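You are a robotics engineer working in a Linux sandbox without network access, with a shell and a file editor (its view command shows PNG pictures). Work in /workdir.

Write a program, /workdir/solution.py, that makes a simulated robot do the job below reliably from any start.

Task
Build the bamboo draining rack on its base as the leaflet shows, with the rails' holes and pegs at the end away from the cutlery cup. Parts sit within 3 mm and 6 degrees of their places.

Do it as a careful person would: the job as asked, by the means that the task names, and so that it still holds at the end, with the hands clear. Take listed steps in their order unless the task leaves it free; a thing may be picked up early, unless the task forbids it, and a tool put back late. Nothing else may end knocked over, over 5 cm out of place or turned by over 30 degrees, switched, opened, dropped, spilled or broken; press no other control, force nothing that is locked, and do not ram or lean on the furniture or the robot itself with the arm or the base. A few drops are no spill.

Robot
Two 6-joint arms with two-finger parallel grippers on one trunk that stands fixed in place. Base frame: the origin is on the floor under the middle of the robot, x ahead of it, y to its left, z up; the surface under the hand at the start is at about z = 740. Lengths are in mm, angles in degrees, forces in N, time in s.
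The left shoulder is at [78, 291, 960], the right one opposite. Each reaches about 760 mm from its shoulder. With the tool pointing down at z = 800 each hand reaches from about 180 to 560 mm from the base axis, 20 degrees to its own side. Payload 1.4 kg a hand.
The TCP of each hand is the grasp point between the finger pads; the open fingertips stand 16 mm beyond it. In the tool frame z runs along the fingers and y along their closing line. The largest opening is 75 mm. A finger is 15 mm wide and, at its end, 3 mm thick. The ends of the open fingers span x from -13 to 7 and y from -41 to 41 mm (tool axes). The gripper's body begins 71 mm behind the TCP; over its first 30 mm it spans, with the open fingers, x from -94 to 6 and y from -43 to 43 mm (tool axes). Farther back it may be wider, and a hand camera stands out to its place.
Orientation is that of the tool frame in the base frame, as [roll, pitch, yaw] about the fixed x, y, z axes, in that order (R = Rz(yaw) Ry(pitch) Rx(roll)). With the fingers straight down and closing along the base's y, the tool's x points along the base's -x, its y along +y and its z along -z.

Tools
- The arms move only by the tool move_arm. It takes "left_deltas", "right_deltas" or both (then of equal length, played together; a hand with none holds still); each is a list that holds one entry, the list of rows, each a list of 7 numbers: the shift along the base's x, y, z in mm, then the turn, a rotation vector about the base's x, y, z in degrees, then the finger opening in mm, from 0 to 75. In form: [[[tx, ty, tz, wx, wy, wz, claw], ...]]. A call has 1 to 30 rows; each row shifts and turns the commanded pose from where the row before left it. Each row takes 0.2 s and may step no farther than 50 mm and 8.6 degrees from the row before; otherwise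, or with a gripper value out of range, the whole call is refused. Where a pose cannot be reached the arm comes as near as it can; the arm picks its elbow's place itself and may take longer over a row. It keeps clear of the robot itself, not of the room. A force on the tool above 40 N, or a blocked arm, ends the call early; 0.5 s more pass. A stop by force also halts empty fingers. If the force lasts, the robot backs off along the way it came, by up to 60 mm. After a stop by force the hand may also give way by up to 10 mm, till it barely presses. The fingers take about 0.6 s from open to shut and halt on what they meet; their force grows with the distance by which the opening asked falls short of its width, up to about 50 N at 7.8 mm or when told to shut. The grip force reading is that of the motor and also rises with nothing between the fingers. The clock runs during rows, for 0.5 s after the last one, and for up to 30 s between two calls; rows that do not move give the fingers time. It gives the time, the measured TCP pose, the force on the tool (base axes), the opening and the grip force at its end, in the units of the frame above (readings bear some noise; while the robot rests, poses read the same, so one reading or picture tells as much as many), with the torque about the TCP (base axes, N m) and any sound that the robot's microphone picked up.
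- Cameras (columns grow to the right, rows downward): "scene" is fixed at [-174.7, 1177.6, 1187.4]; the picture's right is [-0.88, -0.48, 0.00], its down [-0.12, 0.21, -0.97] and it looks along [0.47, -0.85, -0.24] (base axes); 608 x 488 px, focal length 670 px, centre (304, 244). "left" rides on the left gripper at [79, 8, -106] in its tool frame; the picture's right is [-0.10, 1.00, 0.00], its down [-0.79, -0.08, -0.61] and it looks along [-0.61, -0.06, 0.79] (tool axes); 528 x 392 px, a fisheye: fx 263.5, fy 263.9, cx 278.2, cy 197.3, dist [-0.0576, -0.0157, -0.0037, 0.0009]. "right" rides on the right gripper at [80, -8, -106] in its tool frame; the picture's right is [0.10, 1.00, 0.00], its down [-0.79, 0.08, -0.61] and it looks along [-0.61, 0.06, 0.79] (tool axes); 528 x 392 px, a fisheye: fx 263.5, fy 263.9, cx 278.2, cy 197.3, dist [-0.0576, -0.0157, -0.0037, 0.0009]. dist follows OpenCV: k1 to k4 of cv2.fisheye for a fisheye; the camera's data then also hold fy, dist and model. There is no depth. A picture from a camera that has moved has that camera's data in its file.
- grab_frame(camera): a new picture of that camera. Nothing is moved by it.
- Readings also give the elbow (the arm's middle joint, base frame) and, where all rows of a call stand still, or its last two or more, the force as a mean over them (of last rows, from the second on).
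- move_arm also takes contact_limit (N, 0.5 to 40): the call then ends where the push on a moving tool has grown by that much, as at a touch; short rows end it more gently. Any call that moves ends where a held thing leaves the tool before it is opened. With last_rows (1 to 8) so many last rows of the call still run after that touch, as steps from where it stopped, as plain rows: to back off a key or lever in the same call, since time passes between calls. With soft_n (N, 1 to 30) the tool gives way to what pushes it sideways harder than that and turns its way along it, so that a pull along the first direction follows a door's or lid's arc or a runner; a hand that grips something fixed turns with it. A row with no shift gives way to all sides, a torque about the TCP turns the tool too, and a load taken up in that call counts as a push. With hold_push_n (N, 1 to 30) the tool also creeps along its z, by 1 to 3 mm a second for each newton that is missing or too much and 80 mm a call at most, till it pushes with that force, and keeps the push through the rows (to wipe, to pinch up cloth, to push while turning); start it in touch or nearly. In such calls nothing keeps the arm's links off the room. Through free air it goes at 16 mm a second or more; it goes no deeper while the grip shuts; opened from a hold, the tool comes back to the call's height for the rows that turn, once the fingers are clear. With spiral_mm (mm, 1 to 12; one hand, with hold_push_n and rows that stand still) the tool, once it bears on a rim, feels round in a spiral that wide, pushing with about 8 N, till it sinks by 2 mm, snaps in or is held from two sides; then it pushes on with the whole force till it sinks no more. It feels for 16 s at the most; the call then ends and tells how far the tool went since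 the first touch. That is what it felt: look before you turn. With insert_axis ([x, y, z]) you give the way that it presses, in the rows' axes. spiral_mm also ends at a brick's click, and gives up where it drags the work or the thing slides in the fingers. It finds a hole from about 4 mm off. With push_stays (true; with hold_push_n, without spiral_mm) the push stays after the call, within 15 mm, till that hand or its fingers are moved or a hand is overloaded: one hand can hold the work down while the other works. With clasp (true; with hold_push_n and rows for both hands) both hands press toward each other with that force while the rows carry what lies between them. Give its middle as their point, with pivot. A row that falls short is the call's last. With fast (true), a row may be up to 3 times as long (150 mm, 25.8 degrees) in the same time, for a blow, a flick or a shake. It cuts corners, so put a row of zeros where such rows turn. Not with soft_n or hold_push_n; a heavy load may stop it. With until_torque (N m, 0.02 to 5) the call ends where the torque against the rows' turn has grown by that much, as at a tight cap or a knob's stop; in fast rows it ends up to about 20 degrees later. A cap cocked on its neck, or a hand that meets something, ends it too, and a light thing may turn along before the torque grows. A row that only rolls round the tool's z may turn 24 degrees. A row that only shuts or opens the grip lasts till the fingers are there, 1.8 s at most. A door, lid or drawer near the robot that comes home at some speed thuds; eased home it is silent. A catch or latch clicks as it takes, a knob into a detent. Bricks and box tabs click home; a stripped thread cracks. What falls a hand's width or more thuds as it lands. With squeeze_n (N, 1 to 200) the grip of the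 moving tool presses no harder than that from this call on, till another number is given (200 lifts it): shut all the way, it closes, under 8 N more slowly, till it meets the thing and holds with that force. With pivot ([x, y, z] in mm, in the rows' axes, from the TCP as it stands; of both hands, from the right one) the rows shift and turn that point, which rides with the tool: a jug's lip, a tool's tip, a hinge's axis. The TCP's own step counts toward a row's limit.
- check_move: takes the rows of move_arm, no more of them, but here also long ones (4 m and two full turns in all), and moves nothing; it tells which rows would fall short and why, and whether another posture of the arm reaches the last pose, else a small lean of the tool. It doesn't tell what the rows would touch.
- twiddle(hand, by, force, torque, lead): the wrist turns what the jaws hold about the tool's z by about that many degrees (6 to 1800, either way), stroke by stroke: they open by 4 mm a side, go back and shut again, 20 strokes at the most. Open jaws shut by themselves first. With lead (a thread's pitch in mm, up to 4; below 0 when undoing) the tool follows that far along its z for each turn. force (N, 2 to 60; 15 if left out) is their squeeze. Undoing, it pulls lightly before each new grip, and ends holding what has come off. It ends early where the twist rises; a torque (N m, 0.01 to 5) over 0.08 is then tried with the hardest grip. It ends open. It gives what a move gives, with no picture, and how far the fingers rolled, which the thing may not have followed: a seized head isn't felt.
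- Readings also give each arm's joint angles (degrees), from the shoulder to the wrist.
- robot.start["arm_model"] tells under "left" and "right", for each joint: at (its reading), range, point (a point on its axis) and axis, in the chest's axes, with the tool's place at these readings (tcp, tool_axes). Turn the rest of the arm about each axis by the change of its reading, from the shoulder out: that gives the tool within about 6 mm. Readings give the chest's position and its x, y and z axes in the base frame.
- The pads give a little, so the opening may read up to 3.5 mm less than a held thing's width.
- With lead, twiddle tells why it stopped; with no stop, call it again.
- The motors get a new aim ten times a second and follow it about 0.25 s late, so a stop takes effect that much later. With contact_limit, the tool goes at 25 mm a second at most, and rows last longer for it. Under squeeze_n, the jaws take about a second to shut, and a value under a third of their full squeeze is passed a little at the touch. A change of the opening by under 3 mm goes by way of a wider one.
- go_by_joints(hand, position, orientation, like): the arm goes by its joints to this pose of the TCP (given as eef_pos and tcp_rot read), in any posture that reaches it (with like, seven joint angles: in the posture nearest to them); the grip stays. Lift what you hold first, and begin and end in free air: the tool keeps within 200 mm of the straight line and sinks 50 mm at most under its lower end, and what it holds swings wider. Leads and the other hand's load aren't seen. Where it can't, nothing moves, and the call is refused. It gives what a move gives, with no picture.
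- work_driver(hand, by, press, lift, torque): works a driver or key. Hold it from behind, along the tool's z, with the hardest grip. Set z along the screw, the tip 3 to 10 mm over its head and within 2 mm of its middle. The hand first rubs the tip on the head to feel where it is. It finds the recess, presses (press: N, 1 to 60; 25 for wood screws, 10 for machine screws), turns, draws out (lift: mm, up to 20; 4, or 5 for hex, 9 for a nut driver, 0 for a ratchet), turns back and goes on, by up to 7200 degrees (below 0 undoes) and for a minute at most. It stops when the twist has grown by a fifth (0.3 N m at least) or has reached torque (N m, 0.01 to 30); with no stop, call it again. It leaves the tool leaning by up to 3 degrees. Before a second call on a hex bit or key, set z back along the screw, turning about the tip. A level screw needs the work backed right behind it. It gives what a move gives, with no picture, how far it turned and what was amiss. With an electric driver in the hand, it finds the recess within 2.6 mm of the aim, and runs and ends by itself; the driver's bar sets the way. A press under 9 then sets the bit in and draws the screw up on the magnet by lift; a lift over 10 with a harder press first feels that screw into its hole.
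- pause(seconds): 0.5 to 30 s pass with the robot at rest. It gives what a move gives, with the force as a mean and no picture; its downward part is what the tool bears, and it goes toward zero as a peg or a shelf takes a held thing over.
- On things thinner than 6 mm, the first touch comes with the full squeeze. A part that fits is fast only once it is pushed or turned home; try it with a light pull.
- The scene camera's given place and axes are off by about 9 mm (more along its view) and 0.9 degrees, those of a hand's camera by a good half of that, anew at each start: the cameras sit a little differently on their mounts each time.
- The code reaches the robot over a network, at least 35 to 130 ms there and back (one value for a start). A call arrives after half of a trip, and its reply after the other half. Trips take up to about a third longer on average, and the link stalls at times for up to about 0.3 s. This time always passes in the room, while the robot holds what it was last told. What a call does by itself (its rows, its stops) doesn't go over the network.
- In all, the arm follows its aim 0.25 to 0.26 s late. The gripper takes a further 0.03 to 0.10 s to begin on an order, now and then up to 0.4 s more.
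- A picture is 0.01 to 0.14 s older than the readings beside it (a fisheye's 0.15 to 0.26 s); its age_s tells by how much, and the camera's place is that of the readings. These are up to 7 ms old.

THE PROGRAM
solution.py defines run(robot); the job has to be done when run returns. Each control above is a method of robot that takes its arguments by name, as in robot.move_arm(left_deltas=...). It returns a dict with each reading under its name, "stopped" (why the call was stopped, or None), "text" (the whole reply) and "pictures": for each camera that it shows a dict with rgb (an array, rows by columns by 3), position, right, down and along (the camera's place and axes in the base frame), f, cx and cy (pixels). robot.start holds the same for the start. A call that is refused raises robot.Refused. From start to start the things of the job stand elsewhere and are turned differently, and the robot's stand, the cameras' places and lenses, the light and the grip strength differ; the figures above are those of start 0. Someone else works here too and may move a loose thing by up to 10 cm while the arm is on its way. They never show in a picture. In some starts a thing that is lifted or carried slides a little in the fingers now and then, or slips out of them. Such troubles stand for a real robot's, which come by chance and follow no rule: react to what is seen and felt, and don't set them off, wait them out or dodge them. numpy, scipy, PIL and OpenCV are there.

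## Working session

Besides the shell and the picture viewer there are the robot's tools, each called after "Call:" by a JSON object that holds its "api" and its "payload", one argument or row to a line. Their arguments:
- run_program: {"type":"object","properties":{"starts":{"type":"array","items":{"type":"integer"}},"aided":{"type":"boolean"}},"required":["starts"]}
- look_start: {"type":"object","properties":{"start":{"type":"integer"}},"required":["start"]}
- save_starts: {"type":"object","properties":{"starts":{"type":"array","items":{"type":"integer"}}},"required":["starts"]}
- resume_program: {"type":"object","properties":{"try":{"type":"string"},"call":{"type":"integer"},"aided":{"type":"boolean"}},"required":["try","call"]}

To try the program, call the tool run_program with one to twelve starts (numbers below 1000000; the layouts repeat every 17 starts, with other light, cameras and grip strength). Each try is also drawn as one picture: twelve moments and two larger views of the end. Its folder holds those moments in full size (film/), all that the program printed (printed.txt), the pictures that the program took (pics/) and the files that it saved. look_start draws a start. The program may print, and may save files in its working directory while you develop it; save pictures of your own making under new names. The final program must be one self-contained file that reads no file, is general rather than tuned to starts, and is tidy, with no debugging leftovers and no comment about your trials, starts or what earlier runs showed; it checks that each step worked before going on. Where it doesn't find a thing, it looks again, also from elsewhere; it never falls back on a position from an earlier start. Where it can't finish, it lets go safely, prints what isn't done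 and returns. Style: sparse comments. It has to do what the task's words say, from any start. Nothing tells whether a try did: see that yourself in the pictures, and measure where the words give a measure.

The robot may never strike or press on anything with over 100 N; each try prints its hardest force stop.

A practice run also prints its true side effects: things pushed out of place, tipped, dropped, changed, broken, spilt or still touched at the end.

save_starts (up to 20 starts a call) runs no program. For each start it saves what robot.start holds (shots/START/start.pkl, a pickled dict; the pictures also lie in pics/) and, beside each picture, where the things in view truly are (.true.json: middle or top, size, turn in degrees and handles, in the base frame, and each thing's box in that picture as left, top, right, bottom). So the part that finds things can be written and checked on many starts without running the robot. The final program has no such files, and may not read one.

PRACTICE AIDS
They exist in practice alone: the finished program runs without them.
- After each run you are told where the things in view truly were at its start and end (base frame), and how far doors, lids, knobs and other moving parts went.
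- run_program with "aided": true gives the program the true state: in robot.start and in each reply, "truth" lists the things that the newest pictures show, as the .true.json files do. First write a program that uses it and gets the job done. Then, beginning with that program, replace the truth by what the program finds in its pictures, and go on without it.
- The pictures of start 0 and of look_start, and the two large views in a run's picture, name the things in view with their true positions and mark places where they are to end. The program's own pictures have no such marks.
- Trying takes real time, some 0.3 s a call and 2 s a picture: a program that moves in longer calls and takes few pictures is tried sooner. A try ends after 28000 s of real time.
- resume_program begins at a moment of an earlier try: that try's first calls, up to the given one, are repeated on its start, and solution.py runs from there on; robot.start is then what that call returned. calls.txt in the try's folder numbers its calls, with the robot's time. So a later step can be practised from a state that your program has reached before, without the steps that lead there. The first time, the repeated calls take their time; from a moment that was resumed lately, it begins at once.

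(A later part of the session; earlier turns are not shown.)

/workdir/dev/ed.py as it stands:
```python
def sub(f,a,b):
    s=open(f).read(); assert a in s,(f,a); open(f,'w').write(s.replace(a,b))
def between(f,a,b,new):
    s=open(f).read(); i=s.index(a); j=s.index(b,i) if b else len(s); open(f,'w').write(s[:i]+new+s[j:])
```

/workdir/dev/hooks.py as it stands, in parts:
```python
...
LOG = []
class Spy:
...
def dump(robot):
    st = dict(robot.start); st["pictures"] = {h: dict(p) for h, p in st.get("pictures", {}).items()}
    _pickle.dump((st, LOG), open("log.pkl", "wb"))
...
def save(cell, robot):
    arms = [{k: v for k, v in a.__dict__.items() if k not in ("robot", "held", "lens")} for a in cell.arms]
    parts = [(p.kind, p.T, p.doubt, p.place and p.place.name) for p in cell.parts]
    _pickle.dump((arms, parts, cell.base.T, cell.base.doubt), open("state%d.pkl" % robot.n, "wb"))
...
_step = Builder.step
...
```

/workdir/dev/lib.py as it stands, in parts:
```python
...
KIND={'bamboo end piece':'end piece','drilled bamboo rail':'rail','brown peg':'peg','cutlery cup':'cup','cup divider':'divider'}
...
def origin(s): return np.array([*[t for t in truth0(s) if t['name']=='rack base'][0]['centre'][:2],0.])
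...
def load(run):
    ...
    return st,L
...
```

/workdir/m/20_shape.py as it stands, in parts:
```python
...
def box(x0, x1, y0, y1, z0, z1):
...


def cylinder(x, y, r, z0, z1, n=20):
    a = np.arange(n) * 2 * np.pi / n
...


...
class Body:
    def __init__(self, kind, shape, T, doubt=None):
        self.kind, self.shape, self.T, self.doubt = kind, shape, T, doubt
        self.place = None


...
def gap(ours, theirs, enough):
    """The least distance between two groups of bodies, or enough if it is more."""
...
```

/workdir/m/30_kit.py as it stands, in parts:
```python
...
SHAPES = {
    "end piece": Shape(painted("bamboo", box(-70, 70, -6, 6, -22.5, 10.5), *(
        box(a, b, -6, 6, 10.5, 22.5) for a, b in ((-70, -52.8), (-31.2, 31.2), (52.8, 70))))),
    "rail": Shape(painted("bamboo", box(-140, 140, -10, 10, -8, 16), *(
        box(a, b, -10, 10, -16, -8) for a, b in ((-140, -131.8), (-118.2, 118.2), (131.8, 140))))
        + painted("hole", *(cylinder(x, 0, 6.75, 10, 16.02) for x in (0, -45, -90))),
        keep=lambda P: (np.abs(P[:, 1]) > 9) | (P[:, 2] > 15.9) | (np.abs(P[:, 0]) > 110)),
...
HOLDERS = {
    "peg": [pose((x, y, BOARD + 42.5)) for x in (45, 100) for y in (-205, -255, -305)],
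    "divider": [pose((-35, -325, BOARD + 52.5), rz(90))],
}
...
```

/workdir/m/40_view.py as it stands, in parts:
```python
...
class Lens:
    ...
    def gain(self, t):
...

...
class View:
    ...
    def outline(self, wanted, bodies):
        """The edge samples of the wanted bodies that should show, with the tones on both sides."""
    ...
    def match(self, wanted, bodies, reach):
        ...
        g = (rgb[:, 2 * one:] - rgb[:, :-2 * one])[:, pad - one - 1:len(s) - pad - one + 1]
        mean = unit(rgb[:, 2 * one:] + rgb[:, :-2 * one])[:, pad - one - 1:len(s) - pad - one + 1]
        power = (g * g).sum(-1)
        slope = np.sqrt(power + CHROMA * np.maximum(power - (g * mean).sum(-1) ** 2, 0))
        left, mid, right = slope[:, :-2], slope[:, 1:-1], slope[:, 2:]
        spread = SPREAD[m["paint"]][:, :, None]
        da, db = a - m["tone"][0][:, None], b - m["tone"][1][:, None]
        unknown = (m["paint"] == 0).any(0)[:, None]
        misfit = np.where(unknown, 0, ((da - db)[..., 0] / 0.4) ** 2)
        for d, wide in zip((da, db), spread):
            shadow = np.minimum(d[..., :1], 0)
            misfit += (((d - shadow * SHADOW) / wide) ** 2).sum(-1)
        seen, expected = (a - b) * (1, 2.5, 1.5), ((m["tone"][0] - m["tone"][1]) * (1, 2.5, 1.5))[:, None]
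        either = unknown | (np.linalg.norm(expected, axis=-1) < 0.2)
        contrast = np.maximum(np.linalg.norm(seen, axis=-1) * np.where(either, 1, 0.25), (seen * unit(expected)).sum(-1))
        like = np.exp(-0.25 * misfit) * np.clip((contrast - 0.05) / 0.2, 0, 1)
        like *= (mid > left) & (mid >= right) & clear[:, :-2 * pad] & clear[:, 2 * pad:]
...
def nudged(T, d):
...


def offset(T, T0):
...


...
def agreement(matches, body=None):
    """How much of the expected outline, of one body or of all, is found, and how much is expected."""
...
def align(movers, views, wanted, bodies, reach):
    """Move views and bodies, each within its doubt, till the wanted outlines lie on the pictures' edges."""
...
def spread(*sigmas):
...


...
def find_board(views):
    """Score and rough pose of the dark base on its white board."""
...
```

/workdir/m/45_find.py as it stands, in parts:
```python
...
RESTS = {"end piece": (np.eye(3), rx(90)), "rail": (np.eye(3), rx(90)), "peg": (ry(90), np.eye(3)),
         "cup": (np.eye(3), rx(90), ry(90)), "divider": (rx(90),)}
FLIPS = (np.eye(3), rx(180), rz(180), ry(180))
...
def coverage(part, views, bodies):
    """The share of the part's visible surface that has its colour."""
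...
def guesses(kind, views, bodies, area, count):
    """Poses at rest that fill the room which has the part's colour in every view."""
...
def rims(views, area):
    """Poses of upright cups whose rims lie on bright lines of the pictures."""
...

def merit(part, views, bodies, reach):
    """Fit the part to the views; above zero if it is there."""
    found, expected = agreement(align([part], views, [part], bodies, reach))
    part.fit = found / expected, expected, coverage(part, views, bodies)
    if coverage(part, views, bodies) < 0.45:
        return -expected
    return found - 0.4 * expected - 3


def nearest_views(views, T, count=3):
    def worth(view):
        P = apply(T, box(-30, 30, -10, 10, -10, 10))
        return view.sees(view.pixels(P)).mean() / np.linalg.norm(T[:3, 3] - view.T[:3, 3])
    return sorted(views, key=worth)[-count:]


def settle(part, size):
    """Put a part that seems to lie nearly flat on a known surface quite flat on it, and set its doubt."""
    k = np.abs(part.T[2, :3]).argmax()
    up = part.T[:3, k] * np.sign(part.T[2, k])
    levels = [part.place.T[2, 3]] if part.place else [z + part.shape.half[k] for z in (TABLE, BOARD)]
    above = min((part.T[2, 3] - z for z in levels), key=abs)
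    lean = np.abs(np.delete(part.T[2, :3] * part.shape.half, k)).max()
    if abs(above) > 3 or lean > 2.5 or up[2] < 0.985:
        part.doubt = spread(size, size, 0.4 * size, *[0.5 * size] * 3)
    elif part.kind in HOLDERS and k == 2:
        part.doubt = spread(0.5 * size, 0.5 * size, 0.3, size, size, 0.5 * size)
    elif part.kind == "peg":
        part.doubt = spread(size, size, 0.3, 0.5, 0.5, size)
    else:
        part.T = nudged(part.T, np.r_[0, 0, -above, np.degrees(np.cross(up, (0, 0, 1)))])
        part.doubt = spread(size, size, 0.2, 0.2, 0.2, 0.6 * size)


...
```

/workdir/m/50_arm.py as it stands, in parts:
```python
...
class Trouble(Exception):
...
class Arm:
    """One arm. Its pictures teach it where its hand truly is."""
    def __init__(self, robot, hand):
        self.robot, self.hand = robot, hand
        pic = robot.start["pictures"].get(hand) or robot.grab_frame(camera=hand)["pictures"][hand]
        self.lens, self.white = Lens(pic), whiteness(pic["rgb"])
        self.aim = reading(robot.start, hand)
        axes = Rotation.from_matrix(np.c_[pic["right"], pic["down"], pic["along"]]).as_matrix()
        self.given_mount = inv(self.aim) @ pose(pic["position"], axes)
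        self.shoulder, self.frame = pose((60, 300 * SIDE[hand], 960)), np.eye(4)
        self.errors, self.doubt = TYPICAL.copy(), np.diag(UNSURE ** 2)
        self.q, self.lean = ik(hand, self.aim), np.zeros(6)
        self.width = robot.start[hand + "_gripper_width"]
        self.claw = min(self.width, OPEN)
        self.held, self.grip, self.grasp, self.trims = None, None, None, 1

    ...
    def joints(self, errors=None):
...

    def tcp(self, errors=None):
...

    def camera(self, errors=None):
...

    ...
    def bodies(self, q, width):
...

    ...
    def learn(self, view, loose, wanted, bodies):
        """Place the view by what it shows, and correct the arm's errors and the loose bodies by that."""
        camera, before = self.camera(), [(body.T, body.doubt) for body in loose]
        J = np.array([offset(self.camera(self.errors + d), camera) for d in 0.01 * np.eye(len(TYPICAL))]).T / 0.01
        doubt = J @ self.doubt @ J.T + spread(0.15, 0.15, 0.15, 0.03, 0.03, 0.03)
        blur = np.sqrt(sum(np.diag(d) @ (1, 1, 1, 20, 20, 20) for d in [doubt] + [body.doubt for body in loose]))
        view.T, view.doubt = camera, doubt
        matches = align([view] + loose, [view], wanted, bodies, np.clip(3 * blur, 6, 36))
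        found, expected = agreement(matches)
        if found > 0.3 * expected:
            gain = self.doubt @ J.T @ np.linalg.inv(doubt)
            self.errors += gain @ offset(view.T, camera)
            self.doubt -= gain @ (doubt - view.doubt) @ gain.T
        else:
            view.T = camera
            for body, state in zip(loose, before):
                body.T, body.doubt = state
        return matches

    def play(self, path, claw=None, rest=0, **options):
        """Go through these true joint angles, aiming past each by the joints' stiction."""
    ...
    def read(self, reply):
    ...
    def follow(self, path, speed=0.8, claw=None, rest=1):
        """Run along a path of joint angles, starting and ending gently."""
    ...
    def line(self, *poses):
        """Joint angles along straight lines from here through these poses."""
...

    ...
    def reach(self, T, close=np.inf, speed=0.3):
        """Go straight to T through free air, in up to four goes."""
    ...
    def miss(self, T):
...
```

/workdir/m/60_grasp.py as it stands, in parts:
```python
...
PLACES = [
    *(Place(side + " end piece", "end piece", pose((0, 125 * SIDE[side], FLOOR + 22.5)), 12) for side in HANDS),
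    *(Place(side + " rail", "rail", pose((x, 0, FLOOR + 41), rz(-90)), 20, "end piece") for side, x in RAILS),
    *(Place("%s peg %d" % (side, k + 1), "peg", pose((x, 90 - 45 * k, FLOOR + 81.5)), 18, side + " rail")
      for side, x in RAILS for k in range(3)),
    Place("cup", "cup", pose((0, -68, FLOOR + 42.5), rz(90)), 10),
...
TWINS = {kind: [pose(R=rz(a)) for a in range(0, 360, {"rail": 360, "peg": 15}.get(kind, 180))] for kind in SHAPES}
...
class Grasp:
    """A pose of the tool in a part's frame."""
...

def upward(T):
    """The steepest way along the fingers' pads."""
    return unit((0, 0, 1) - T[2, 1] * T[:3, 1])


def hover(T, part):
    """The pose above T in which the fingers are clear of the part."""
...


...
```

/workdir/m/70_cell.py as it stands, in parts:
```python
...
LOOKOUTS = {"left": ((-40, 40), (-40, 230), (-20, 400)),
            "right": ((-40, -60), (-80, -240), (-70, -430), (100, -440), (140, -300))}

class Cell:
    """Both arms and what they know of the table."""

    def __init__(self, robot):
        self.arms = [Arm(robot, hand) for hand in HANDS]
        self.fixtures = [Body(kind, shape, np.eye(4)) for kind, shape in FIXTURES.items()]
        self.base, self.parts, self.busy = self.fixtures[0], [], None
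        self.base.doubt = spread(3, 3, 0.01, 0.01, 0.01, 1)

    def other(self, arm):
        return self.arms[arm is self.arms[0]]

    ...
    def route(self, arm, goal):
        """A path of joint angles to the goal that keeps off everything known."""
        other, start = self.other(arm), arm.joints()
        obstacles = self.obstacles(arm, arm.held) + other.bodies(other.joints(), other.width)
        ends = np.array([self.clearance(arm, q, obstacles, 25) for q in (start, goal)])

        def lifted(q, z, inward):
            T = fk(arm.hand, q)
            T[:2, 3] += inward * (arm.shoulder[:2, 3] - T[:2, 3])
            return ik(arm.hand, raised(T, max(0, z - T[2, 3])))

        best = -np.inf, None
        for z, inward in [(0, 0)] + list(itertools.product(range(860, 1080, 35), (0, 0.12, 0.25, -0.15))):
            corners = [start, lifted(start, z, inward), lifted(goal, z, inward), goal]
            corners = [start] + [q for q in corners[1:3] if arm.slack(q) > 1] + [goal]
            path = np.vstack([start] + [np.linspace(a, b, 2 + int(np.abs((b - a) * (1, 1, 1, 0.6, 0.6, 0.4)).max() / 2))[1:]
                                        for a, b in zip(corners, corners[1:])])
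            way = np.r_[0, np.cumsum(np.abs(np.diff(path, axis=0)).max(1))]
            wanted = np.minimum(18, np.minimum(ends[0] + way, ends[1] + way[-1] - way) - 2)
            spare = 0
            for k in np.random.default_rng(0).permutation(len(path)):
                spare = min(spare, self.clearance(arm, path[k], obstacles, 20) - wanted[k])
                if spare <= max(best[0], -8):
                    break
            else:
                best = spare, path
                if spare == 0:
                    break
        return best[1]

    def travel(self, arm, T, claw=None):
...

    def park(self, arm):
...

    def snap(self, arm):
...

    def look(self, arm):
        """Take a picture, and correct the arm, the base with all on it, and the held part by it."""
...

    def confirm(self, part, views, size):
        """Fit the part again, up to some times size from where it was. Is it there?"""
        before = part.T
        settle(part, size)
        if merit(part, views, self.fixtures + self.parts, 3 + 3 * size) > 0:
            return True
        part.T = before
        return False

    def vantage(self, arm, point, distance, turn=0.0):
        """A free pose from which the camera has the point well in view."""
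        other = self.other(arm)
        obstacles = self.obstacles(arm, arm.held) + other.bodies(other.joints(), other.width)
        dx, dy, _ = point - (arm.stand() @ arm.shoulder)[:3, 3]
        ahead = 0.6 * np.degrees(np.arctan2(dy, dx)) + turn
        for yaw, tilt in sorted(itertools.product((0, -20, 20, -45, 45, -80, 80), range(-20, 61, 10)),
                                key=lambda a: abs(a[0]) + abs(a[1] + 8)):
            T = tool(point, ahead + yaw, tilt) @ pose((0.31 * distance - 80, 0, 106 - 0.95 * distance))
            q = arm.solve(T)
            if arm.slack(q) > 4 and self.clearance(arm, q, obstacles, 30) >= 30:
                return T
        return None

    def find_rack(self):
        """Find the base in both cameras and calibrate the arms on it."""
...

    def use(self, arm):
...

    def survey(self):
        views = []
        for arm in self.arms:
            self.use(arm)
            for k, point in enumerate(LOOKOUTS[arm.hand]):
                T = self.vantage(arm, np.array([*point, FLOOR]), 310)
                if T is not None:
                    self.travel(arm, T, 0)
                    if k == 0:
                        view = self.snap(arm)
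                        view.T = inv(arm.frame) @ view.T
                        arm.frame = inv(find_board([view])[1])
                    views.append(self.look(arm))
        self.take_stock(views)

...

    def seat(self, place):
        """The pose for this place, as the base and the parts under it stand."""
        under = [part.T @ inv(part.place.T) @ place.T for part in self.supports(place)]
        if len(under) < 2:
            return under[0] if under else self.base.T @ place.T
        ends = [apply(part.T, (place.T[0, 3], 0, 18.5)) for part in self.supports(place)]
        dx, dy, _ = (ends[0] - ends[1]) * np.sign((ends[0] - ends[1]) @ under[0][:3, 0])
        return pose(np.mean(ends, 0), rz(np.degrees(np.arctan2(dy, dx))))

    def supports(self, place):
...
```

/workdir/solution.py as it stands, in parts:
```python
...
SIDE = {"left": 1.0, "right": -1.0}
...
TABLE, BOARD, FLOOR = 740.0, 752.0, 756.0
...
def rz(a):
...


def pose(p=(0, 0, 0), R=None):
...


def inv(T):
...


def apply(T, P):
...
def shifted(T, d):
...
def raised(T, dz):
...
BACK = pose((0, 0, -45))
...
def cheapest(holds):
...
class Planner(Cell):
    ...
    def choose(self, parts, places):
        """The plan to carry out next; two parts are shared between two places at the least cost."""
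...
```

View /workdir/v/a.png

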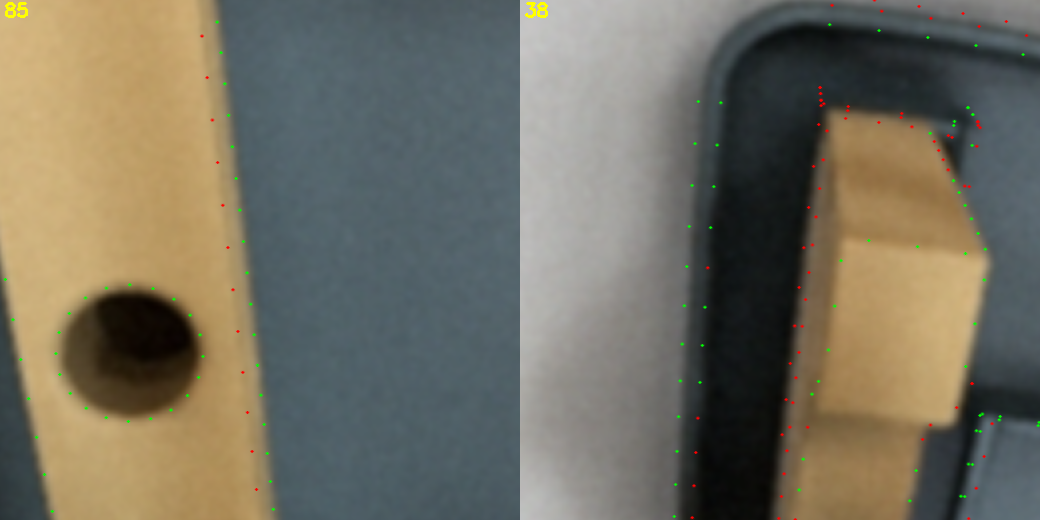

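```bash
cd /workdir && python - <<'E'
exec(open('dev/ed.py').read())
sub('m/30_kit.py','cylinder(x, 0, 6.75,','cylinder(x, 0, 6.5,')
sub('m/40_view.py','misfit = np.where(unknown, 0, ((da - db)[..., 0] / 0.4) ** 2)','misfit = np.where(unknown, 0, np.minimum(((da - db)[..., 0] / 0.4) ** 2, 2))')
between('m/45_find.py','def merit','def nearest_views','''def merit(part, views, bodies, reach, share=0.42):
    """Fit the part to the views; above zero if it has its colour and more than this share of its outline."""
    found, part.shown = agreement(align([part], views, [part], bodies, reach))
    part.fit = found / part.shown, part.shown, coverage(part, views, bodies)
    return found - share * (part.shown + 5) if coverage(part, views, bodies) > 0.4 else -part.shown


''')
between('m/45_find.py','def settle',None,'''def settle(part, size, within=2.5):
    """Put a part that lies nearly flat on the table or the board quite flat on it, and set its doubt."""
    k = np.abs(part.T[2, :3]).argmax()
    up = part.T[:3, k] * np.sign(part.T[2, k])
    above = min((part.T[2, 3] - part.shape.half[k] - z for z in (TABLE, BOARD)), key=abs)
    lean = np.abs(np.delete(part.T[2, :3] * np.maximum(part.shape.half, 15), k)).max()
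    if part.kind in HOLDERS and k == 2:
        part.doubt = spread(0.5 * size, 0.5 * size, 0.3 * size, size, size, 0.5 * size)
    elif part.kind == "peg":
        part.doubt = spread(size, size, 0.2 * size, 0.3 * size, 0.3 * size, size)
    elif max(abs(above), lean) > within:
        part.doubt = spread(size, size, 0.4 * size, *[0.6 * size] * 3)
    else:
        part.T = nudged(part.T, np.r_[0, 0, -above, np.degrees(np.cross(up, (0, 0, 1)))])
        part.doubt = spread(size, size, 0.2, 0.2, 0.2, 0.6 * size)
    return part


def seek(kind, views, bodies, hints, area):
    """The best match for one more part of this kind, or None."""
    def tried(T, doubt, reach, bonus=0):
        part = Body(kind, SHAPES[kind], T, doubt)
        score = merit(part, nearest_views(views, T), bodies + [part], reach) + 4 * part.T[2, 2] - 4
        free = gap([part], bodies, 0) > -4 and all(np.linalg.norm(offset(part.T, b.T)[:3]) > 8 for b in bodies if b.kind == kind)
        return (score * (1 + bonus) if free else -np.inf), part

    tries = [tried(T, spread(7, 7, 4, 3, 3, 6), 16) for T in guesses(kind, views, bodies, area, 3) + hints]
    tries += [tried(T, spread(3, 3, 1, 1, 1, 3), 6) for T in (rims(views, area) if kind == "cup" else ())]
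    for _, part in sorted(tries, key=lambda t: -t[0])[:2]:
        for flip in FLIPS[:4 if kind == "rail" else 2]:
            flat = settle(Body(kind, part.shape, part.T @ pose(R=flip)), 4, 16)
            tries += [tried(part.T @ pose(R=flip), spread(3, 3, 3, 3, 3, 3), 6), tried(flat.T, flat.doubt, 8, 0.15)]
    score, part = max(tries, key=lambda t: t[0], default=(0, None))
    return part if score > 0 else None
''')
sub('m/20_shape.py','        self.place = None\n','        self.place, self.shown = None, 0.0\n')
between('m/70_cell.py','    def confirm','    def vantage','''    def confirm(self, part, views, size):
        """Fit the part again, up to some times size from where it was. Is it there?"""
        before = part.T
        if part.place:
            seat = self.base.T @ part.place.T
            part.T = nudged(seat, np.clip(offset(part.T, seat), -PLAY, PLAY))
            part.doubt = spread(*(0.5 * size * PLAY + 0.05))
        else:
            settle(part, size)
        if merit(part, views, self.fixtures + self.parts, 3 + 3 * size, 0.33) > 0:
            return True
        part.T = before
        return False

''')
sub('m/70_cell.py','\n\n\nclass Cell','''
PLAY = np.array([1.8, 1.8, 0, 0, 0, 0.6])
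EVERYWHERE = np.array([-215, 300, -600, 600])


class Cell''')
sub('m/70_cell.py','self.base, self.parts, self.busy = self.fixtures[0], [], None','self.base, self.parts, self.lost, self.busy = self.fixtures[0], [], [], None')
between('m/70_cell.py','    def survey','    def seat','''    def visit(self, arm, spots, distance=310):
        """Views of these spots, each given by x, y and a turn of the camera."""
        views = []
        for x, y, turn in spots:
            if self.vantage(arm, np.array([x, y, FLOOR]), distance, turn) is not None:
                self.use(arm)
                self.travel(arm, self.vantage(arm, np.array([x, y, FLOOR]), distance, turn), 0)
                if not arm.placed:
                    view = self.snap(arm)
                    view.T = inv(arm.frame) @ view.T
                    arm.frame = inv(find_board([view])[1])
                views += [self.look(arm)] * arm.placed
        return views

    def survey(self):
        return [view for arm in self.arms for view in self.visit(arm, [(*spot, 0) for spot in LOOKOUTS[arm.hand]])]

    def inspect(self, x, y):
        """Views of one spot from several sides."""
        arms = sorted(self.arms, key=lambda arm: arm is not self.busy)
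        return [view for arm in arms for view in self.visit(arm, [(x, y, -40), (x, y, 40)], 290)]

    def missing(self, kind):
        return sum(place.kind == kind for place in PLACES) - sum(part.kind == kind for part in self.parts)

    def open_places(self):
        return [place for place in PLACES if not any(part.place is place for part in self.parts)]

    def lose(self, part):
        self.parts.remove(part)
        self.lost.append(part)

    def examine(self, place, views):
        """Take up the part that is at this place, if there is one, as fitted if it sits home."""
        seat = self.seat(place)
        part = Body(place.kind, SHAPES[place.kind], seat, spread(0.8, 0.8, 3, 1.5, 1.5, 0.5))
        if merit(part, nearest_views(views, seat), self.fixtures + self.parts + [part], 12, 0.35) <= 0:
            return False
        self.parts.append(part)
        if abs(height(part.shape, part.T, seat)) < 4.5 and np.abs(offset(part.T, seat) / TOLERANCE).max() < 1:
            part.place = place
            if place.kind not in HOLDERS:
                self.confirm(part, nearest_views(views, seat), 1)
        return part.place is place

    def take_stock(self, views, area=EVERYWHERE):
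        """Check the parts that these views show, and seek in them all whose place isn't known."""
        for part in [part for part in self.parts if all(part is not arm.held for arm in self.arms)]:
            copy = Body(part.kind, part.shape, part.T, spread(1, 1, 0.5, 1, 1, 1))
            rest = [body for body in self.fixtures + self.parts if body is not part]
            if merit(copy, nearest_views(views, part.T), rest + [copy], 5, 0.3) <= 0 and copy.shown > 25:
                self.lose(part)
        for place in self.open_places():
            near = [part for part in self.parts if part.kind == place.kind
                    and np.linalg.norm(offset(part.T, self.seat(place))[:3]) < 25]
            if self.missing(place.kind) and not near and (place.on == "base" or self.supports(place)):
                self.examine(place, views)
        for kind in ("peg", "divider", "rail", "end piece", "cup"):
            for T in HOLDERS.get(kind, ()):
                part = Body(kind, SHAPES[kind], T, spread(1, 1, 0.3, 1, 1, 1))
                if (self.missing(kind) and gap([part], [p for p in self.parts if p.kind == kind], 5) == 5
                        and merit(part, nearest_views(views, T), self.fixtures + self.parts + [part], 6) > 0):
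                    self.parts.append(part)
            hints = [part.T for part in self.lost[-4:] if part.kind == kind]
            while self.missing(kind) and (part := seek(kind, views, self.fixtures + self.parts, hints, area)):
                self.parts.append(part)

''')
sub('m/70_cell.py','''        other = self.other(arm)
        obstacles = self.obstacles(arm, arm.held) + other.bodies(other.joints(), other.width)
        dx, dy''','''        obstacles = self.obstacles(arm, arm.held)
        dx, dy''')
sub('m/50_arm.py','''            self.doubt -= gain @ (doubt - view.doubt) @ gain.T
''','''            self.doubt -= gain @ (doubt - view.doubt) @ gain.T
            self.placed = True
''')
sub('m/50_arm.py','self.shoulder, self.frame = pose((60, 300 * SIDE[hand], 960)), np.eye(4)','self.shoulder, self.frame, self.placed = pose((60, 300 * SIDE[hand], 960)), np.eye(4), False')
sub('m/60_grasp.py','TWINS =','TOLERANCE = np.array([2.8, 2.8, 2.8, 5, 5, 5])\nTWINS =')
sub('m/60_grasp.py','def upward','''def height(shape, T, seat):
    """How far the highest corner of a part at T is above its place."""
    corners = box(*np.c_[shape.lo, shape.hi].ravel())
    return (apply(T, corners) - apply(seat, corners))[:, 2].max()


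def upward''')
E
cat > m/80_work.py <<'E'


# ---------------------------------------------------------------- picking and fitting

class Builder(Planner):
    def pick(self, hold):
        arm, part, grasp = hold.arm, hold.part, hold.grasp
        part.T = hold.T
        self.use(arm)
        self.travel(arm, hover(part.T @ grasp.T, part), grasp.opening)
        if not self.confirm(part, [self.look(arm)], 3):
            self.lose(part)
            raise Trouble("the %s isn't where it was" % part.kind)
        above = shifted(hover(part.T @ grasp.T, part), -8 * upward(part.T @ grasp.T))
        arm.follow(arm.line(above, part.T @ grasp.T), 0.2)
        self.confirm(part, [self.look(arm)], 1)
        if arm.miss(part.T @ grasp.T) > grasp.leeway:
            arm.reach(part.T @ grasp.T, grasp.leeway)
        self.seize(hold)
        arm.follow(arm.line(raised(arm.tcp(), 35)), 0.25)
        self.look(arm)

    def seize(self, hold):
        arm, part, grasp = hold.arm, hold.part, hold.grasp
        slip = offset(inv(arm.tcp()) @ part.T @ grasp.T, np.eye(4)) * (1, 0, 1, 0, 1, 0)
        arm.grasp, arm.grip = grasp, nudged(np.eye(4), slip) @ inv(grasp.T)
        arm.play([], 0, 2)
        if not arm.holds():
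            arm.play([], grasp.opening, 2)
            raise Trouble("the %s hand missed the %s" % (arm.hand, part.kind))
        arm.held = part

    def release(self, arm):
        part, arm.held = arm.held, None
        part.T = arm.tcp() @ arm.grip
        arm.play([arm.joints()] * 2)
        arm.play([], arm.grasp.opening, 2)

    def hand_over(self, giver, taker):
        part, arm = giver.part, taker.arm
        self.travel(giver.arm, giver.T @ inv(giver.arm.grip))
        self.look(giver.arm)
        twin = inv(giver.T) @ taker.T
        part.T, giver.arm.grip = part.T @ twin, giver.arm.grip @ twin
        self.travel(arm, part.T @ taker.grasp.T @ BACK, taker.grasp.opening)
        for size, back in ((3, -30), (1.5, 0)):
            if not self.confirm(part, [self.look(arm)], size) and back:
                raise Trouble("the %s wasn't seen in the other hand" % part.kind)
            arm.follow(arm.line(part.T @ taker.grasp.T @ pose((0, 0, back)), part.T @ taker.grasp.T), 0.2)
        self.seize(taker)
        self.release(giver.arm)
        giver.arm.follow(giver.arm.line(giver.arm.tcp() @ BACK), 0.25)
        self.use(arm)
        self.look(arm)

    def insert(self, hold, place):
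        """Lower the part into its place; where it lands on a rim, lift it a little and try again."""
        arm, part, level = hold.arm, hold.arm.held, place.depth
        twin = min(TWINS[part.kind], key=lambda T: np.linalg.norm(offset(self.seat(place) @ T, hold.T)))
        arm.grip = arm.grip @ inv(twin)

        def at(z, aside=0j):
            return shifted(self.seat(place), np.array([aside.real, aside.imag, z])) @ inv(arm.grip)

        def left():
            return height(part.shape, arm.tcp() @ arm.grip, self.seat(place))

        def sight():
            view = self.look(arm)
            for under in self.supports(place):
                self.confirm(under, [view], 1)

        self.travel(arm, at(level + 15))
        sight()
        for attempt in range(14):
            if attempt % 2 == 0:
                arm.follow(arm.line(raised(arm.tcp(), max(0, level + 4 - left())), at(level + 5)), 0.15)
                sight()
            aside = 0.5 * np.sqrt(max(attempt - 2, 0)) * np.exp(2.4j * attempt)
            lifted = raised(arm.tcp(), max(0, level + 4 - left()))
            arm.follow(arm.line(lifted, at(level + 3, aside), at(level - 7, aside)), 0.05)
            if left() < level - 2.5:
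                arm.follow(arm.line(at(-5)), 0.08 + level / 500)
            self.base.doubt = self.base.doubt + spread(1, 1, 0, 0, 0, 0.3)
            level = min(left(), place.depth)
            if level < max(3, 0.2 * place.depth):
                break
        else:
            arm.follow(arm.line(raised(arm.tcp(), place.depth + 15 - level)), 0.2)
            raise Trouble("the %s doesn't go in" % place.name)
        self.release(arm)
        arm.follow(arm.line(hover(arm.tcp(), part)), 0.25)
        view = self.look(arm)
        self.lose(part)
        if not self.examine(place, [view]):
            raise Trouble("the %s wasn't seen to sit home" % place.name)

    def set_down(self, arm):
        """Put the held part on a free spot of the board."""
        part, grasp = arm.held, Grasp(inv(arm.grip), arm.grasp.width)
        others, holds = [b for b in self.obstacles(arm, part) if b.kind not in ("table", "board")], []
        for x, y, rest, flip, yaw in itertools.product((-128, -60, 10), range(-300, 301, 75), RESTS[part.kind],
                                                       FLIPS[:2], range(0, 360, 45)):
            R = rz(yaw) @ rest @ flip
            half = np.abs(R) @ part.shape.half
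            there = Body(part.kind, part.shape, pose((x, y, BOARD + half[2]), R))
            if x - half[0] > -170 and abs(y) + half[1] < 370 and gap([there], others, 20) == 20:
                holds.append(self.hold(arm, grasp, there, 35, part))
        hold = cheapest(holds)
        if not hold:
            raise Trouble("there is no room to put the %s down" % part.kind)
        self.use(arm)
        self.travel(arm, raised(hold.T @ grasp.T, 30))
        arm.follow(arm.line(raised(hold.T @ grasp.T, -3)), 0.1)
        self.release(arm)
        arm.follow(arm.line(hover(arm.tcp(), part)), 0.25)

    def step(self):
        """Fit one more part."""
        first, *later = self.open_places()
        places = [first] + [place for place in later if place.kind == first.kind != "peg"]
        for arm in (arm for arm in self.arms if arm.held):
            for place in (place for place in places if place.kind == arm.held.kind):
                seated = Body(place.kind, arm.held.shape, self.seat(place))
                put = self.hold(arm, Grasp(inv(arm.grip), arm.grasp.width), seated, place.depth + 15, arm.held)
                if put:
                    self.use(arm)
                    return self.insert(put, place)
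            self.set_down(arm)
        parts = [part for part in self.parts if part.kind == first.kind and not part.place]
        _, place, holds = self.choose(parts, places)
        if not holds:
            raise Trouble("no %s %s" % (first.kind, "can be grasped" if parts else "was found"))
        self.pick(holds[0])
        for giver, taker in zip(holds[1::2], holds[2::2]):
            self.hand_over(giver, taker)
        return self.insert(holds[-1], place)

    def withdraw(self):
        for arm in self.arms:
            if arm.held and not arm.holds():
                part, arm.held = arm.held, None
                if part is not self.other(arm).held:
                    part.T = arm.tcp() @ arm.grip
                    self.lose(part)
        for arm in self.arms:
            if arm.tcp()[2, 3] < 900:
                arm.reach(raised(arm.tcp(), 30))

    def recover(self):
        """Look about where the trouble was, and everywhere if a part stays missing."""
        x, y = self.busy.tcp()[:2, 3]
        self.withdraw()
        self.base.doubt = self.base.doubt + spread(3, 3, 0, 0, 0, 1)
        views = self.inspect(x, y)
        self.take_stock(views)
        if any(map(self.missing, SHAPES)):
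            self.take_stock(views + self.survey())

    def build(self):
        self.find_rack()
        for attempt in range(14):
            try:
                self.recover() if attempt else self.take_stock(self.survey())
                while self.open_places():
                    self.step()
                    if not self.open_places():
                        self.take_stock(self.visit(self.busy, [(0, -30, -30), (0, 30, 30)], 330))
                return
            except Trouble as trouble:
                print(trouble)

    def leave(self):
        for arm in self.arms:
            if arm.held:
                self.set_down(arm)
        for arm in self.arms:
            self.park(arm)
E
python - <<'E'
import os; os.chdir('/workdir'); exec(open('dev/ed.py').read())
between('dev/hooks.py','_step = Builder.step',None,'''_step = Builder.step
def _spystep(self, *a):
    robot = self.arms[0].robot; save(self, robot); note("\\n@%d %.0fs" % (robot.n, robot.last["time"]))
    return _step(self, *a)
Builder.step = _spystep
NOTES = open("notes.txt", "w")
def note(*a):
    print(*[x.round(1) if isinstance(x, np.ndarray) else round(float(x), 2) if isinstance(x, (float, np.floating)) else x for x in a], end=" ", file=NOTES, flush=True)
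def _wrap(cls, name, after=None, before=None):
    f = getattr(cls, name)
    def g(self, *a, **k):
        if before: before(self, *a)
        r = f(self, *a, **k)
        if after: after(self, r, *a)
        return r
    setattr(cls, name, g)
def _desc(h):
    T = h.T @ h.grasp.T; return '%s t%d y%d' % (h.arm.hand[0], np.degrees(np.arctan2(-T[2, 0], -T[2, 2])), np.degrees(np.arctan2(-T[0, 1], T[1, 1])))
_wrap(Planner, "choose", lambda s, r, *a: r[2] and note(r[1].name, r[2][0].grasp.width, ">".join(map(_desc, r[2]))))
_wrap(Cell, "examine", lambda s, r, pl, v: s.parts and s.parts[-1].kind == pl.kind and np.linalg.norm(offset(s.parts[-1].T, s.seat(pl))[:3]) < 25 and note("EX", r, s.parts[-1].fit[0], offset(s.parts[-1].T, s.seat(pl))))
_wrap(Cell, "take_stock", lambda s, r, *a: note("stock", len(a[0]), "missing", [k for k in SHAPES if s.missing(k)]))
_G = {}
def _g1(s, r, arm, view):
    d = offset(inv(_G[0] @ inv(arm.grip)), np.eye(4))
    if np.abs(d).max() > 2 or view.grip_fit < .35: note("GRIP", len(LOG), d, view.grip_fit)
_wrap(Cell, "find_grip", _g1, lambda s, arm, view: _G.update({0: arm.grip}))
_follow = Arm.follow
def _spyfollow(self, path, speed=.8, *a, **k):
    _follow(self, path, speed, *a, **k)
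    if speed == .05: note("*")
Arm.follow = _spyfollow
_tinit = Trouble.__init__
def _spytrouble(self, *a): _tinit(self, *a); note("\\nTROUBLE", len(LOG), *a)
Trouble.__init__ = _spytrouble
''')
E
cat > dev/full.py <<'E'
def run(robot):
    robot = Spy(robot)
    try:
        b = Builder(robot); b.build(); b.leave()
        print("open:", [p.name for p in b.open_places()])
    finally:
        dump(robot)
E
./build.sh dev/hooks.py dev/full.py && python -c "import solution"; python -m pyflakes solution.py 2>&1 | head
```

```text
python3.13: No module named pyflakes
```

Call:
{"api": "run_program", "payload": {
  "starts": [0,3,9,12],
  "aided": true
}}

```text
start 0: the program crashed; ended at 166 s after 91 calls; force stops 0; side effects: drain end0 is still touched; picture: runs/011_start0/film.png
truly, at the start (base frame, mm): bamboo end piece middle [388.0, -109.0, 774.0], turned 1.0 degrees; drilled bamboo rail middle [454.0, 325.0, 768.0], turned 0.0 degrees; brown peg middle [519.0, -90.0, 794.0], turned 90.0 degrees; brown peg middle [574.0, -90.0, 794.0], turned 90.0 degrees; brown peg middle [519.0, -140.0, 794.0], turned 90.0 degrees; bamboo end piece middle [617.0, -212.0, 762.0], turned 93.0 degrees; drilled bamboo rail middle [492.0, 408.0, 768.0], turned -15.0 degrees; brown peg middle [574.0, -140.0, 794.0], turned 90.0 degrees; brown peg middle [519.0, -190.0, 794.0], turned 90.0 degrees; brown peg middle [574.0, -190.0, 794.0], turned 90.0 degrees; cutlery cup middle [364.0, -210.0, 794.0], turned -90.0 degrees; cup divider middle [439.0, -210.0, 804.0], turned -90.0 degrees; rack base middle [474.0, 115.0, 760.0], turned -90.0 degrees; white parts board middle [454.0, 115.0, 755.0], turned -90.0 degrees; rack leaflet middle [724.0,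 92.0, 873.0], turned -91.0 degrees
truly, at the end (base frame, mm): bamboo end piece middle [301.0, 390.0, 979.0], turned 20.0 degrees; drilled bamboo rail middle [454.0, 325.0, 768.0], turned 0.0 degrees; brown peg middle [519.0, -90.0, 794.0], turned 90.0 degrees; brown peg middle [574.0, -90.0, 794.0], turned 90.0 degrees; brown peg middle [519.0, -140.0, 794.0], turned 90.0 degrees; bamboo end piece middle [617.0, -212.0, 762.0], turned 93.0 degrees; drilled bamboo rail middle [492.0, 408.0, 768.0], turned -15.0 degrees; brown peg middle [574.0, -140.0, 794.0], turned 90.0 degrees; brown peg middle [519.0, -190.0, 794.0], turned 90.0 degrees; brown peg middle [574.0, -190.0, 794.0], turned 90.0 degrees; cutlery cup middle [364.0, -210.0, 794.0], turned -90.0 degrees; cup divider middle [439.0, -210.0, 804.0], turned -90.0 degrees; white parts board middle [454.0, 115.0, 755.0], turned -90.0 degrees; rack leaflet middle [724.0, 92.0, 873.0], turned -91.0 degrees; rack base middle [474.0, 115.0, 760.0], turned -90.0 degrees
the left end piece doesn't go in
cpu 30 s, sim 166 s, calls 91
Traceback (most recent call last):
  File "solution.py", line 1629, in run
    b = Builder(robot); b.build(); b.leave()
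                        ~~~~~~~^^
  File "solution.py", line 1528, in build
    self.step()
    ~~~~~~~~~^^
  File "solution.py", line 1594, in _spystep
    robot = self.arms[0].robot; save(self, robot); note("\n@%d %.0fs" % (robot.n, robot.last["time"]))
                                ~~~~^^^^^^^^^^^^^
  File "solution.py", line 1586, in save
    _pickle.dump((arms, parts, cell.base.T, cell.base.doubt), open("state%d.pkl" % robot.n, "wb"))
    ~~~~~~~~~~~~^^^^^^^^^^^^^^^^^^^^^^^^^^^^^^^^^^^^^^^^^^^^^^^^^^^^^^^^^^^^^^^^^^^^^^^^^^^^^^^^^^
_pickle.PicklingError: Can't pickle <class '<run_path>.Grasp'>: import of module '<run_path>' failed

start 3: the program crashed; ended at 76 s after 42 calls; force stops 0; side effects: none; picture: runs/011_start3/film.png
truly, at the start (base frame, mm): bamboo end piece middle [297.0, -116.0, 774.0], turned -74.0 degrees; drilled bamboo rail middle [404.0, 275.0, 768.0], turned 0.0 degrees; brown peg middle [469.0, -140.0, 794.0], turned 90.0 degrees; brown peg middle [524.0, -140.0, 794.0], turned 90.0 degrees; brown peg middle [469.0, -190.0, 794.0], turned 90.0 degrees; bamboo end piece middle [497.0, -345.0, 746.0], turned -163.0 degrees; drilled bamboo rail middle [366.0, 348.0, 768.0], turned 171.0 degrees; brown peg middle [524.0, -190.0, 794.0], turned 90.0 degrees; brown peg middle [469.0, -240.0, 794.0], turned 90.0 degrees; brown peg middle [524.0, -240.0, 794.0], turned 90.0 degrees; cutlery cup middle [314.0, -260.0, 794.0], turned -90.0 degrees; cup divider middle [389.0, -260.0, 804.0], turned -90.0 degrees; rack base middle [424.0, 65.0, 760.0], turned -90.0 degrees; white parts board middle [404.0, 65.0, 755.0], turned -90.0 degrees
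truly, at the end (base frame, mm): bamboo end piece middle [424.0, -60.0, 778.0], turned 180.0 degrees; drilled bamboo rail middle [404.0, 275.0, 768.0], turned 0.0 degrees; brown peg middle [469.0, -140.0, 794.0], turned 90.0 degrees; brown peg middle [524.0, -140.0, 794.0], turned 90.0 degrees; brown peg middle [469.0, -190.0, 794.0], turned 90.0 degrees; bamboo end piece middle [497.0, -345.0, 746.0], turned -163.0 degrees; drilled bamboo rail middle [366.0, 348.0, 768.0], turned 171.0 degrees; brown peg middle [524.0, -190.0, 794.0], turned 90.0 degrees; brown peg middle [469.0, -240.0, 794.0], turned 90.0 degrees; brown peg middle [524.0, -240.0, 794.0], turned 90.0 degrees; cutlery cup middle [314.0, -260.0, 794.0], turned -90.0 degrees; cup divider middle [389.0, -260.0, 804.0], turned -90.0 degrees; white parts board middle [404.0, 65.0, 755.0], turned -90.0 degrees; rack base middle [424.0, 65.0, 760.0], turned -90.0 degrees; rack leaflet middle [701.0, -6.0, 873.0], turned -84.0 degrees; red napkin middle [612.0, 580.0, 755.0], its own corners [[661.0, 619.0, 741.0], [715.0, 566.0, 741.0], [564.0, 481.0, 746.0], [530.0, 682.0, 741.0]], 35% lying open
cpu 29 s, sim 76 s, calls 42
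Traceback (most recent call last):
  File "solution.py", line 1629, in run
    b = Builder(robot); b.build(); b.leave()
                        ~~~~~~~^^
  File "solution.py", line 1528, in build
    self.step()
    ~~~~~~~~~^^
  File "solution.py", line 1594, in _spystep
    robot = self.arms[0].robot; save(self, robot); note("\n@%d %.0fs" % (robot.n, robot.last["time"]))
                                ~~~~^^^^^^^^^^^^^
  File "solution.py", line 1586, in save
    _pickle.dump((arms, parts, cell.base.T, cell.base.doubt), open("state%d.pkl" % robot.n, "wb"))
    ~~~~~~~~~~~~^^^^^^^^^^^^^^^^^^^^^^^^^^^^^^^^^^^^^^^^^^^^^^^^^^^^^^^^^^^^^^^^^^^^^^^^^^^^^^^^^^
_pickle.PicklingError: Can't pickle <class '<run_path>.Grasp'>: import of module '<run_path>' failed

start 9: the program crashed; ended at 132 s after 72 calls; force stops 0; side effects: drain end0 is still touched; picture: runs/011_start9/film.png
truly, at the start (base frame, mm): bamboo end piece middle [320.0, 18.0, 774.0], turned -120.0 degrees; drilled bamboo rail middle [454.0, 275.0, 768.0], turned 0.0 degrees; brown peg middle [519.0, -140.0, 794.0], turned 90.0 degrees; brown peg middle [574.0, -140.0, 794.0], turned 90.0 degrees; brown peg middle [519.0, -190.0, 794.0], turned 90.0 degrees; bamboo end piece middle [636.0, -289.0, 746.0], turned 98.0 degrees; drilled bamboo rail middle [437.0, 329.0, 768.0], turned 172.0 degrees; brown peg middle [574.0, -190.0, 794.0], turned 90.0 degrees; brown peg middle [519.0, -240.0, 794.0], turned 90.0 degrees; brown peg middle [574.0, -240.0, 794.0], turned 90.0 degrees; cutlery cup middle [364.0, -260.0, 794.0], turned -90.0 degrees; cup divider middle [439.0, -260.0, 804.0], turned -90.0 degrees; rack base middle [474.0, 65.0, 760.0], turned -90.0 degrees;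 white parts board middle [454.0, 65.0, 755.0], turned -90.0 degrees
truly, at the end (base frame, mm): bamboo end piece middle [303.0, -394.0, 975.0], turned 159.0 degrees; drilled bamboo rail middle [454.0, 275.0, 768.0], turned 0.0 degrees; brown peg middle [519.0, -140.0, 794.0], turned 90.0 degrees; brown peg middle [574.0, -140.0, 794.0], turned 90.0 degrees; brown peg middle [519.0, -190.0, 794.0], turned 90.0 degrees; bamboo end piece middle [636.0, -289.0, 746.0], turned 98.0 degrees; drilled bamboo rail middle [437.0, 329.0, 768.0], turned 172.0 degrees; brown peg middle [574.0, -190.0, 794.0], turned 90.0 degrees; brown peg middle [519.0, -240.0, 794.0], turned 90.0 degrees; brown peg middle [574.0, -240.0, 794.0], turned 90.0 degrees; cutlery cup middle [364.0, -260.0, 794.0], turned -90.0 degrees; cup divider middle [439.0, -260.0, 804.0], turned -90.0 degrees; white parts board middle [454.0, 65.0, 755.0], turned -90.0 degrees; rack base middle [474.0, 65.0, 760.0], turned -90.0 degrees; rack leaflet middle [731.0, 147.0, 873.0], turned -90.0 degrees
the right end piece doesn't go in
cpu 27 s, sim 132 s, calls 72
Traceback (most recent call last):
  File "solution.py", line 1629, in run
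    b = Builder(robot); b.build(); b.leave()
                        ~~~~~~~^^
  File "solution.py", line 1528, in build
    self.step()
    ~~~~~~~~~^^
  File "solution.py", line 1594, in _spystep
    robot = self.arms[0].robot; save(self, robot); note("\n@%d %.0fs" % (robot.n, robot.last["time"]))
                                ~~~~^^^^^^^^^^^^^
  File "solution.py", line 1586, in save
    _pickle.dump((arms, parts, cell.base.T, cell.base.doubt), open("state%d.pkl" % robot.n, "wb"))
    ~~~~~~~~~~~~^^^^^^^^^^^^^^^^^^^^^^^^^^^^^^^^^^^^^^^^^^^^^^^^^^^^^^^^^^^^^^^^^^^^^^^^^^^^^^^^^^
_pickle.PicklingError: Can't pickle <class '<run_path>.Grasp'>: import of module '<run_path>' failed

start 12: the program crashed; ended at 77 s after 43 calls; force stops 0; side effects: none; picture: runs/011_start12/film.png
truly, at the start (base frame, mm): bamboo end piece middle [309.0, -331.0, 774.0], turned -97.0 degrees; drilled bamboo rail middle [454.0, 225.0, 768.0], turned 0.0 degrees; brown peg middle [519.0, -190.0, 794.0], turned 90.0 degrees; brown peg middle [574.0, -190.0, 794.0], turned 90.0 degrees; brown peg middle [519.0, -240.0, 794.0], turned 90.0 degrees; bamboo end piece middle [389.0, -240.0, 774.0], turned 180.0 degrees; drilled bamboo rail middle [493.0, 324.0, 768.0], turned 20.0 degrees; brown peg middle [574.0, -240.0, 794.0], turned 90.0 degrees; brown peg middle [519.0, -290.0, 794.0], turned 90.0 degrees; brown peg middle [574.0, -290.0, 794.0], turned 90.0 degrees; cutlery cup middle [364.0, -310.0, 794.0], turned -90.0 degrees; cup divider middle [439.0, -310.0, 804.0], turned -90.0 degrees; rack base middle [474.0, 15.0, 760.0], turned -90.0 degrees; white parts board middle [454.0, 15.0, 755.0], turned -90.0 degrees
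truly, at the end (base frame, mm): bamboo end piece middle [309.0, -331.0, 774.0], turned -97.0 degrees; drilled bamboo rail middle [454.0, 225.0, 768.0], turned 0.0 degrees; brown peg middle [519.0, -190.0, 794.0], turned 90.0 degrees; brown peg middle [574.0, -190.0, 794.0], turned 90.0 degrees; brown peg middle [519.0, -240.0, 794.0], turned 90.0 degrees; bamboo end piece middle [474.0, -110.0, 778.0], turned 180.0 degrees; drilled bamboo rail middle [493.0, 324.0, 768.0], turned 20.0 degrees; brown peg middle [574.0, -240.0, 794.0], turned 90.0 degrees; brown peg middle [519.0, -290.0, 794.0], turned 90.0 degrees; cutlery cup middle [364.0, -310.0, 794.0], turned -90.0 degrees; cup divider middle [439.0, -310.0, 804.0], turned -90.0 degrees; white parts board middle [454.0, 15.0, 755.0], turned -90.0 degrees; rack base middle [474.0, 15.0, 760.0], turned -90.0 degrees; rack leaflet middle [739.0, 5.0, 873.0], turned -85.0 degrees; tap body middle [549.0, 15.0, 449.0], turned -90.0 degrees
cpu 26 s, sim 77 s, calls 43
Traceback (most recent call last):
  File "solution.py", line 1629, in run
    b = Builder(robot); b.build(); b.leave()
                        ~~~~~~~^^
  File "solution.py", line 1528, in build
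    self.step()
    ~~~~~~~~~^^
  File "solution.py", line 1594, in _spystep
    robot = self.arms[0].robot; save(self, robot); note("\n@%d %.0fs" % (robot.n, robot.last["time"]))
                                ~~~~^^^^^^^^^^^^^
  File "solution.py", line 1586, in save
    _pickle.dump((arms, parts, cell.base.T, cell.base.doubt), open("state%d.pkl" % robot.n, "wb"))
    ~~~~~~~~~~~~^^^^^^^^^^^^^^^^^^^^^^^^^^^^^^^^^^^^^^^^^^^^^^^^^^^^^^^^^^^^^^^^^^^^^^^^^^^^^^^^^^
_pickle.PicklingError: Can't pickle <class '<run_path>.Grasp'>: import of module '<run_path>' failed
```

```bash
cd /workdir; cat > nt.sh <<'E'
#!/bin/sh
for d in runs/$1*; do echo; echo "== $d"; sed -E 's/ +/ /g; s/\[ /[/g; s/ \]/]/g; s/-?0\. /0 /g' $d/notes.txt | cut -c1-${2:-260}; done
E
chmod +x nt.sh; ./nt.sh 011
```

```text
== runs/011_start0
stock 8 missing ['peg'] 
@24 26s left end piece 12 l t20 y0>l t20 y0 * * * * * * * * * * GRIP 56 [-0.1 0 0 -0.1 0.5 -0.] 0.32 * * GRIP 60 [0 0 0.2 -0.1 0.6 0.] 0.31 * * 
TROUBLE 63 the left end piece doesn't go in stock 4 missing ['peg'] GRIP 80 [0 -0.1 5.6 0.2 -2.2 -0.3] 0.46 stock 12 missing [] 

== runs/011_start12
stock 8 missing [] 
@24 26s right end piece 62.4 r t0 y89>r t0 y89 * EX True 0.77 [0.3 0.1 0 0 0 -0.] 

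== runs/011_start3
stock 8 missing [] 
@24 24s right end piece 12 r t0 y105>r t0 y0 GRIP 32 [2.2 -0.2 -2. -0.2 0.2 -0.3] 0.63 GRIP 34 [0.5 0 0.9 0 -0.1 0.1] 0.26 GRIP 36 [0.1 0 0.5 0 -0.1 0.1] 0.29 * EX True 0.41 [0.8 0.3 0 0 0 -0.1] 

== runs/011_start9
stock 8 missing [] 
@24 25s right end piece 12 r t9 y59>r t10 y0 * * * * * * * * * * GRIP 55 [0 0 -0.4 0 3.2 -0.1] 0.33 * * GRIP 59 [-0.4 0 -0.2 0 0.8 0.2] 0.34 * * 
TROUBLE 62 the right end piece doesn't go in stock 4 missing [] 
```

```bash
cd /workdir && python - <<'E'
exec(open('dev/ed.py').read())
sub('dev/hooks.py','("robot", "held", "lens")','("robot", "held", "lens", "grasp")')
open('dev/full.py','w').write('''def run(robot):
    robot = Spy(robot)
    try:
        b = Builder(robot); b.build(); b.leave()
        note("\\nOPEN:", [p.name for p in b.open_places()])
    except Exception:
        import traceback; note(traceback.format_exc()[-700:]); print("exception")
    finally:
        dump(robot)
''')
E
cat > tr.py <<'E'
# tr.py RUN a b : held part, estimate against truth
exec(open('dev/lib.py').read())
st,L=load(sys.argv[1]); o=origin(int(sys.argv[1].split('start')[1]))
for i in range(int(sys.argv[2]),min(len(L),int(sys.argv[3]))+1):
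    n,k,e=L[i-1]
    if 'T' not in e: continue
    kind,T,h=min(e['bodies'][5:],key=lambda b:np.linalg.norm(b[1][:3,3]-e['tcp'][:3,3])-1000*b[2])
    ts=[t for t in e['truth'] if KIND.get(t['name'])==kind]
    t=min(ts,key=lambda t:np.linalg.norm(t['centre']-o-T[:3,3])) if ts else None
    print(i,kind[:3],'H'*h,T[:3,3].round(1),'up',np.degrees(T[:2,2]).round(1),'| true',t and (t['centre']-o,t['tilt'],t['foot_top_z']),'%.2f'%(e['gfit'] or 0))
E
python tr.py 011_start0 25 64 | sed 's/array//'; python vw.py 011_start0 28 32 34 60 -k 2 -c 130 -y 140
```

```text
27 end  [ -86.3 -224.2  774.4] up [-0.1  0.1] | true (([ -86., -224.,  774.]), 0, [752.0, 797.0]) 0.00
29 end  [ -86.2 -224.2  774.5] up [-0.1  0.1] | true (([ -86., -224.,  774.]), 0, [752.0, 797.0]) 0.00
32 end H [ -87.  -221.1  804.7] up [ 0.4 -0.5] | true (([ -87., -221.,  804.]), 1, [781.0, 828.0]) 0.66
34 end H [ -2.4 125.8 802.1] up [ 0.7 -0.8] | true (([ -3., 125., 802.]), 1, [778.0, 826.0]) 0.49
36 end H [ -3.3 125.4 793.1] up [ 1.  -0.4] | true (([ -5., 125., 794.]), 1, [770.0, 818.0]) 0.40
40 end H [ -2.7 125.  790.6] up [ 0.7 -0.1] | true (([ -4., 125., 791.]), 1, [767.0, 815.0]) 0.38
44 end H [ -4.2 125.8 789.1] up [ 1.4 -0.1] | true (([ -6., 125., 790.]), 2, [765.0, 814.0]) 0.39
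48 end H [ -1.4 125.1 790.5] up [ 0.7 -0. ] | true (([ -2., 125., 791.]), 1, [767.0, 815.0]) 0.39
52 end H [ -4.6 126.1 790. ] up [ 1.3 -0.1] | true (([ -6., 125., 790.]), 2, [765.0, 815.0]) 0.36
56 end H [ -1.7 125.4 790.7] up [0.9 0. ] | true (([ -3., 125., 791.]), 2, [766.0, 816.0]) 0.32
60 end H [ -3.  124.9 788.1] up [ 1.3 -0.1] | true (([ -5., 125., 789.]), 2, [763.0, 814.0]) 0.31
```

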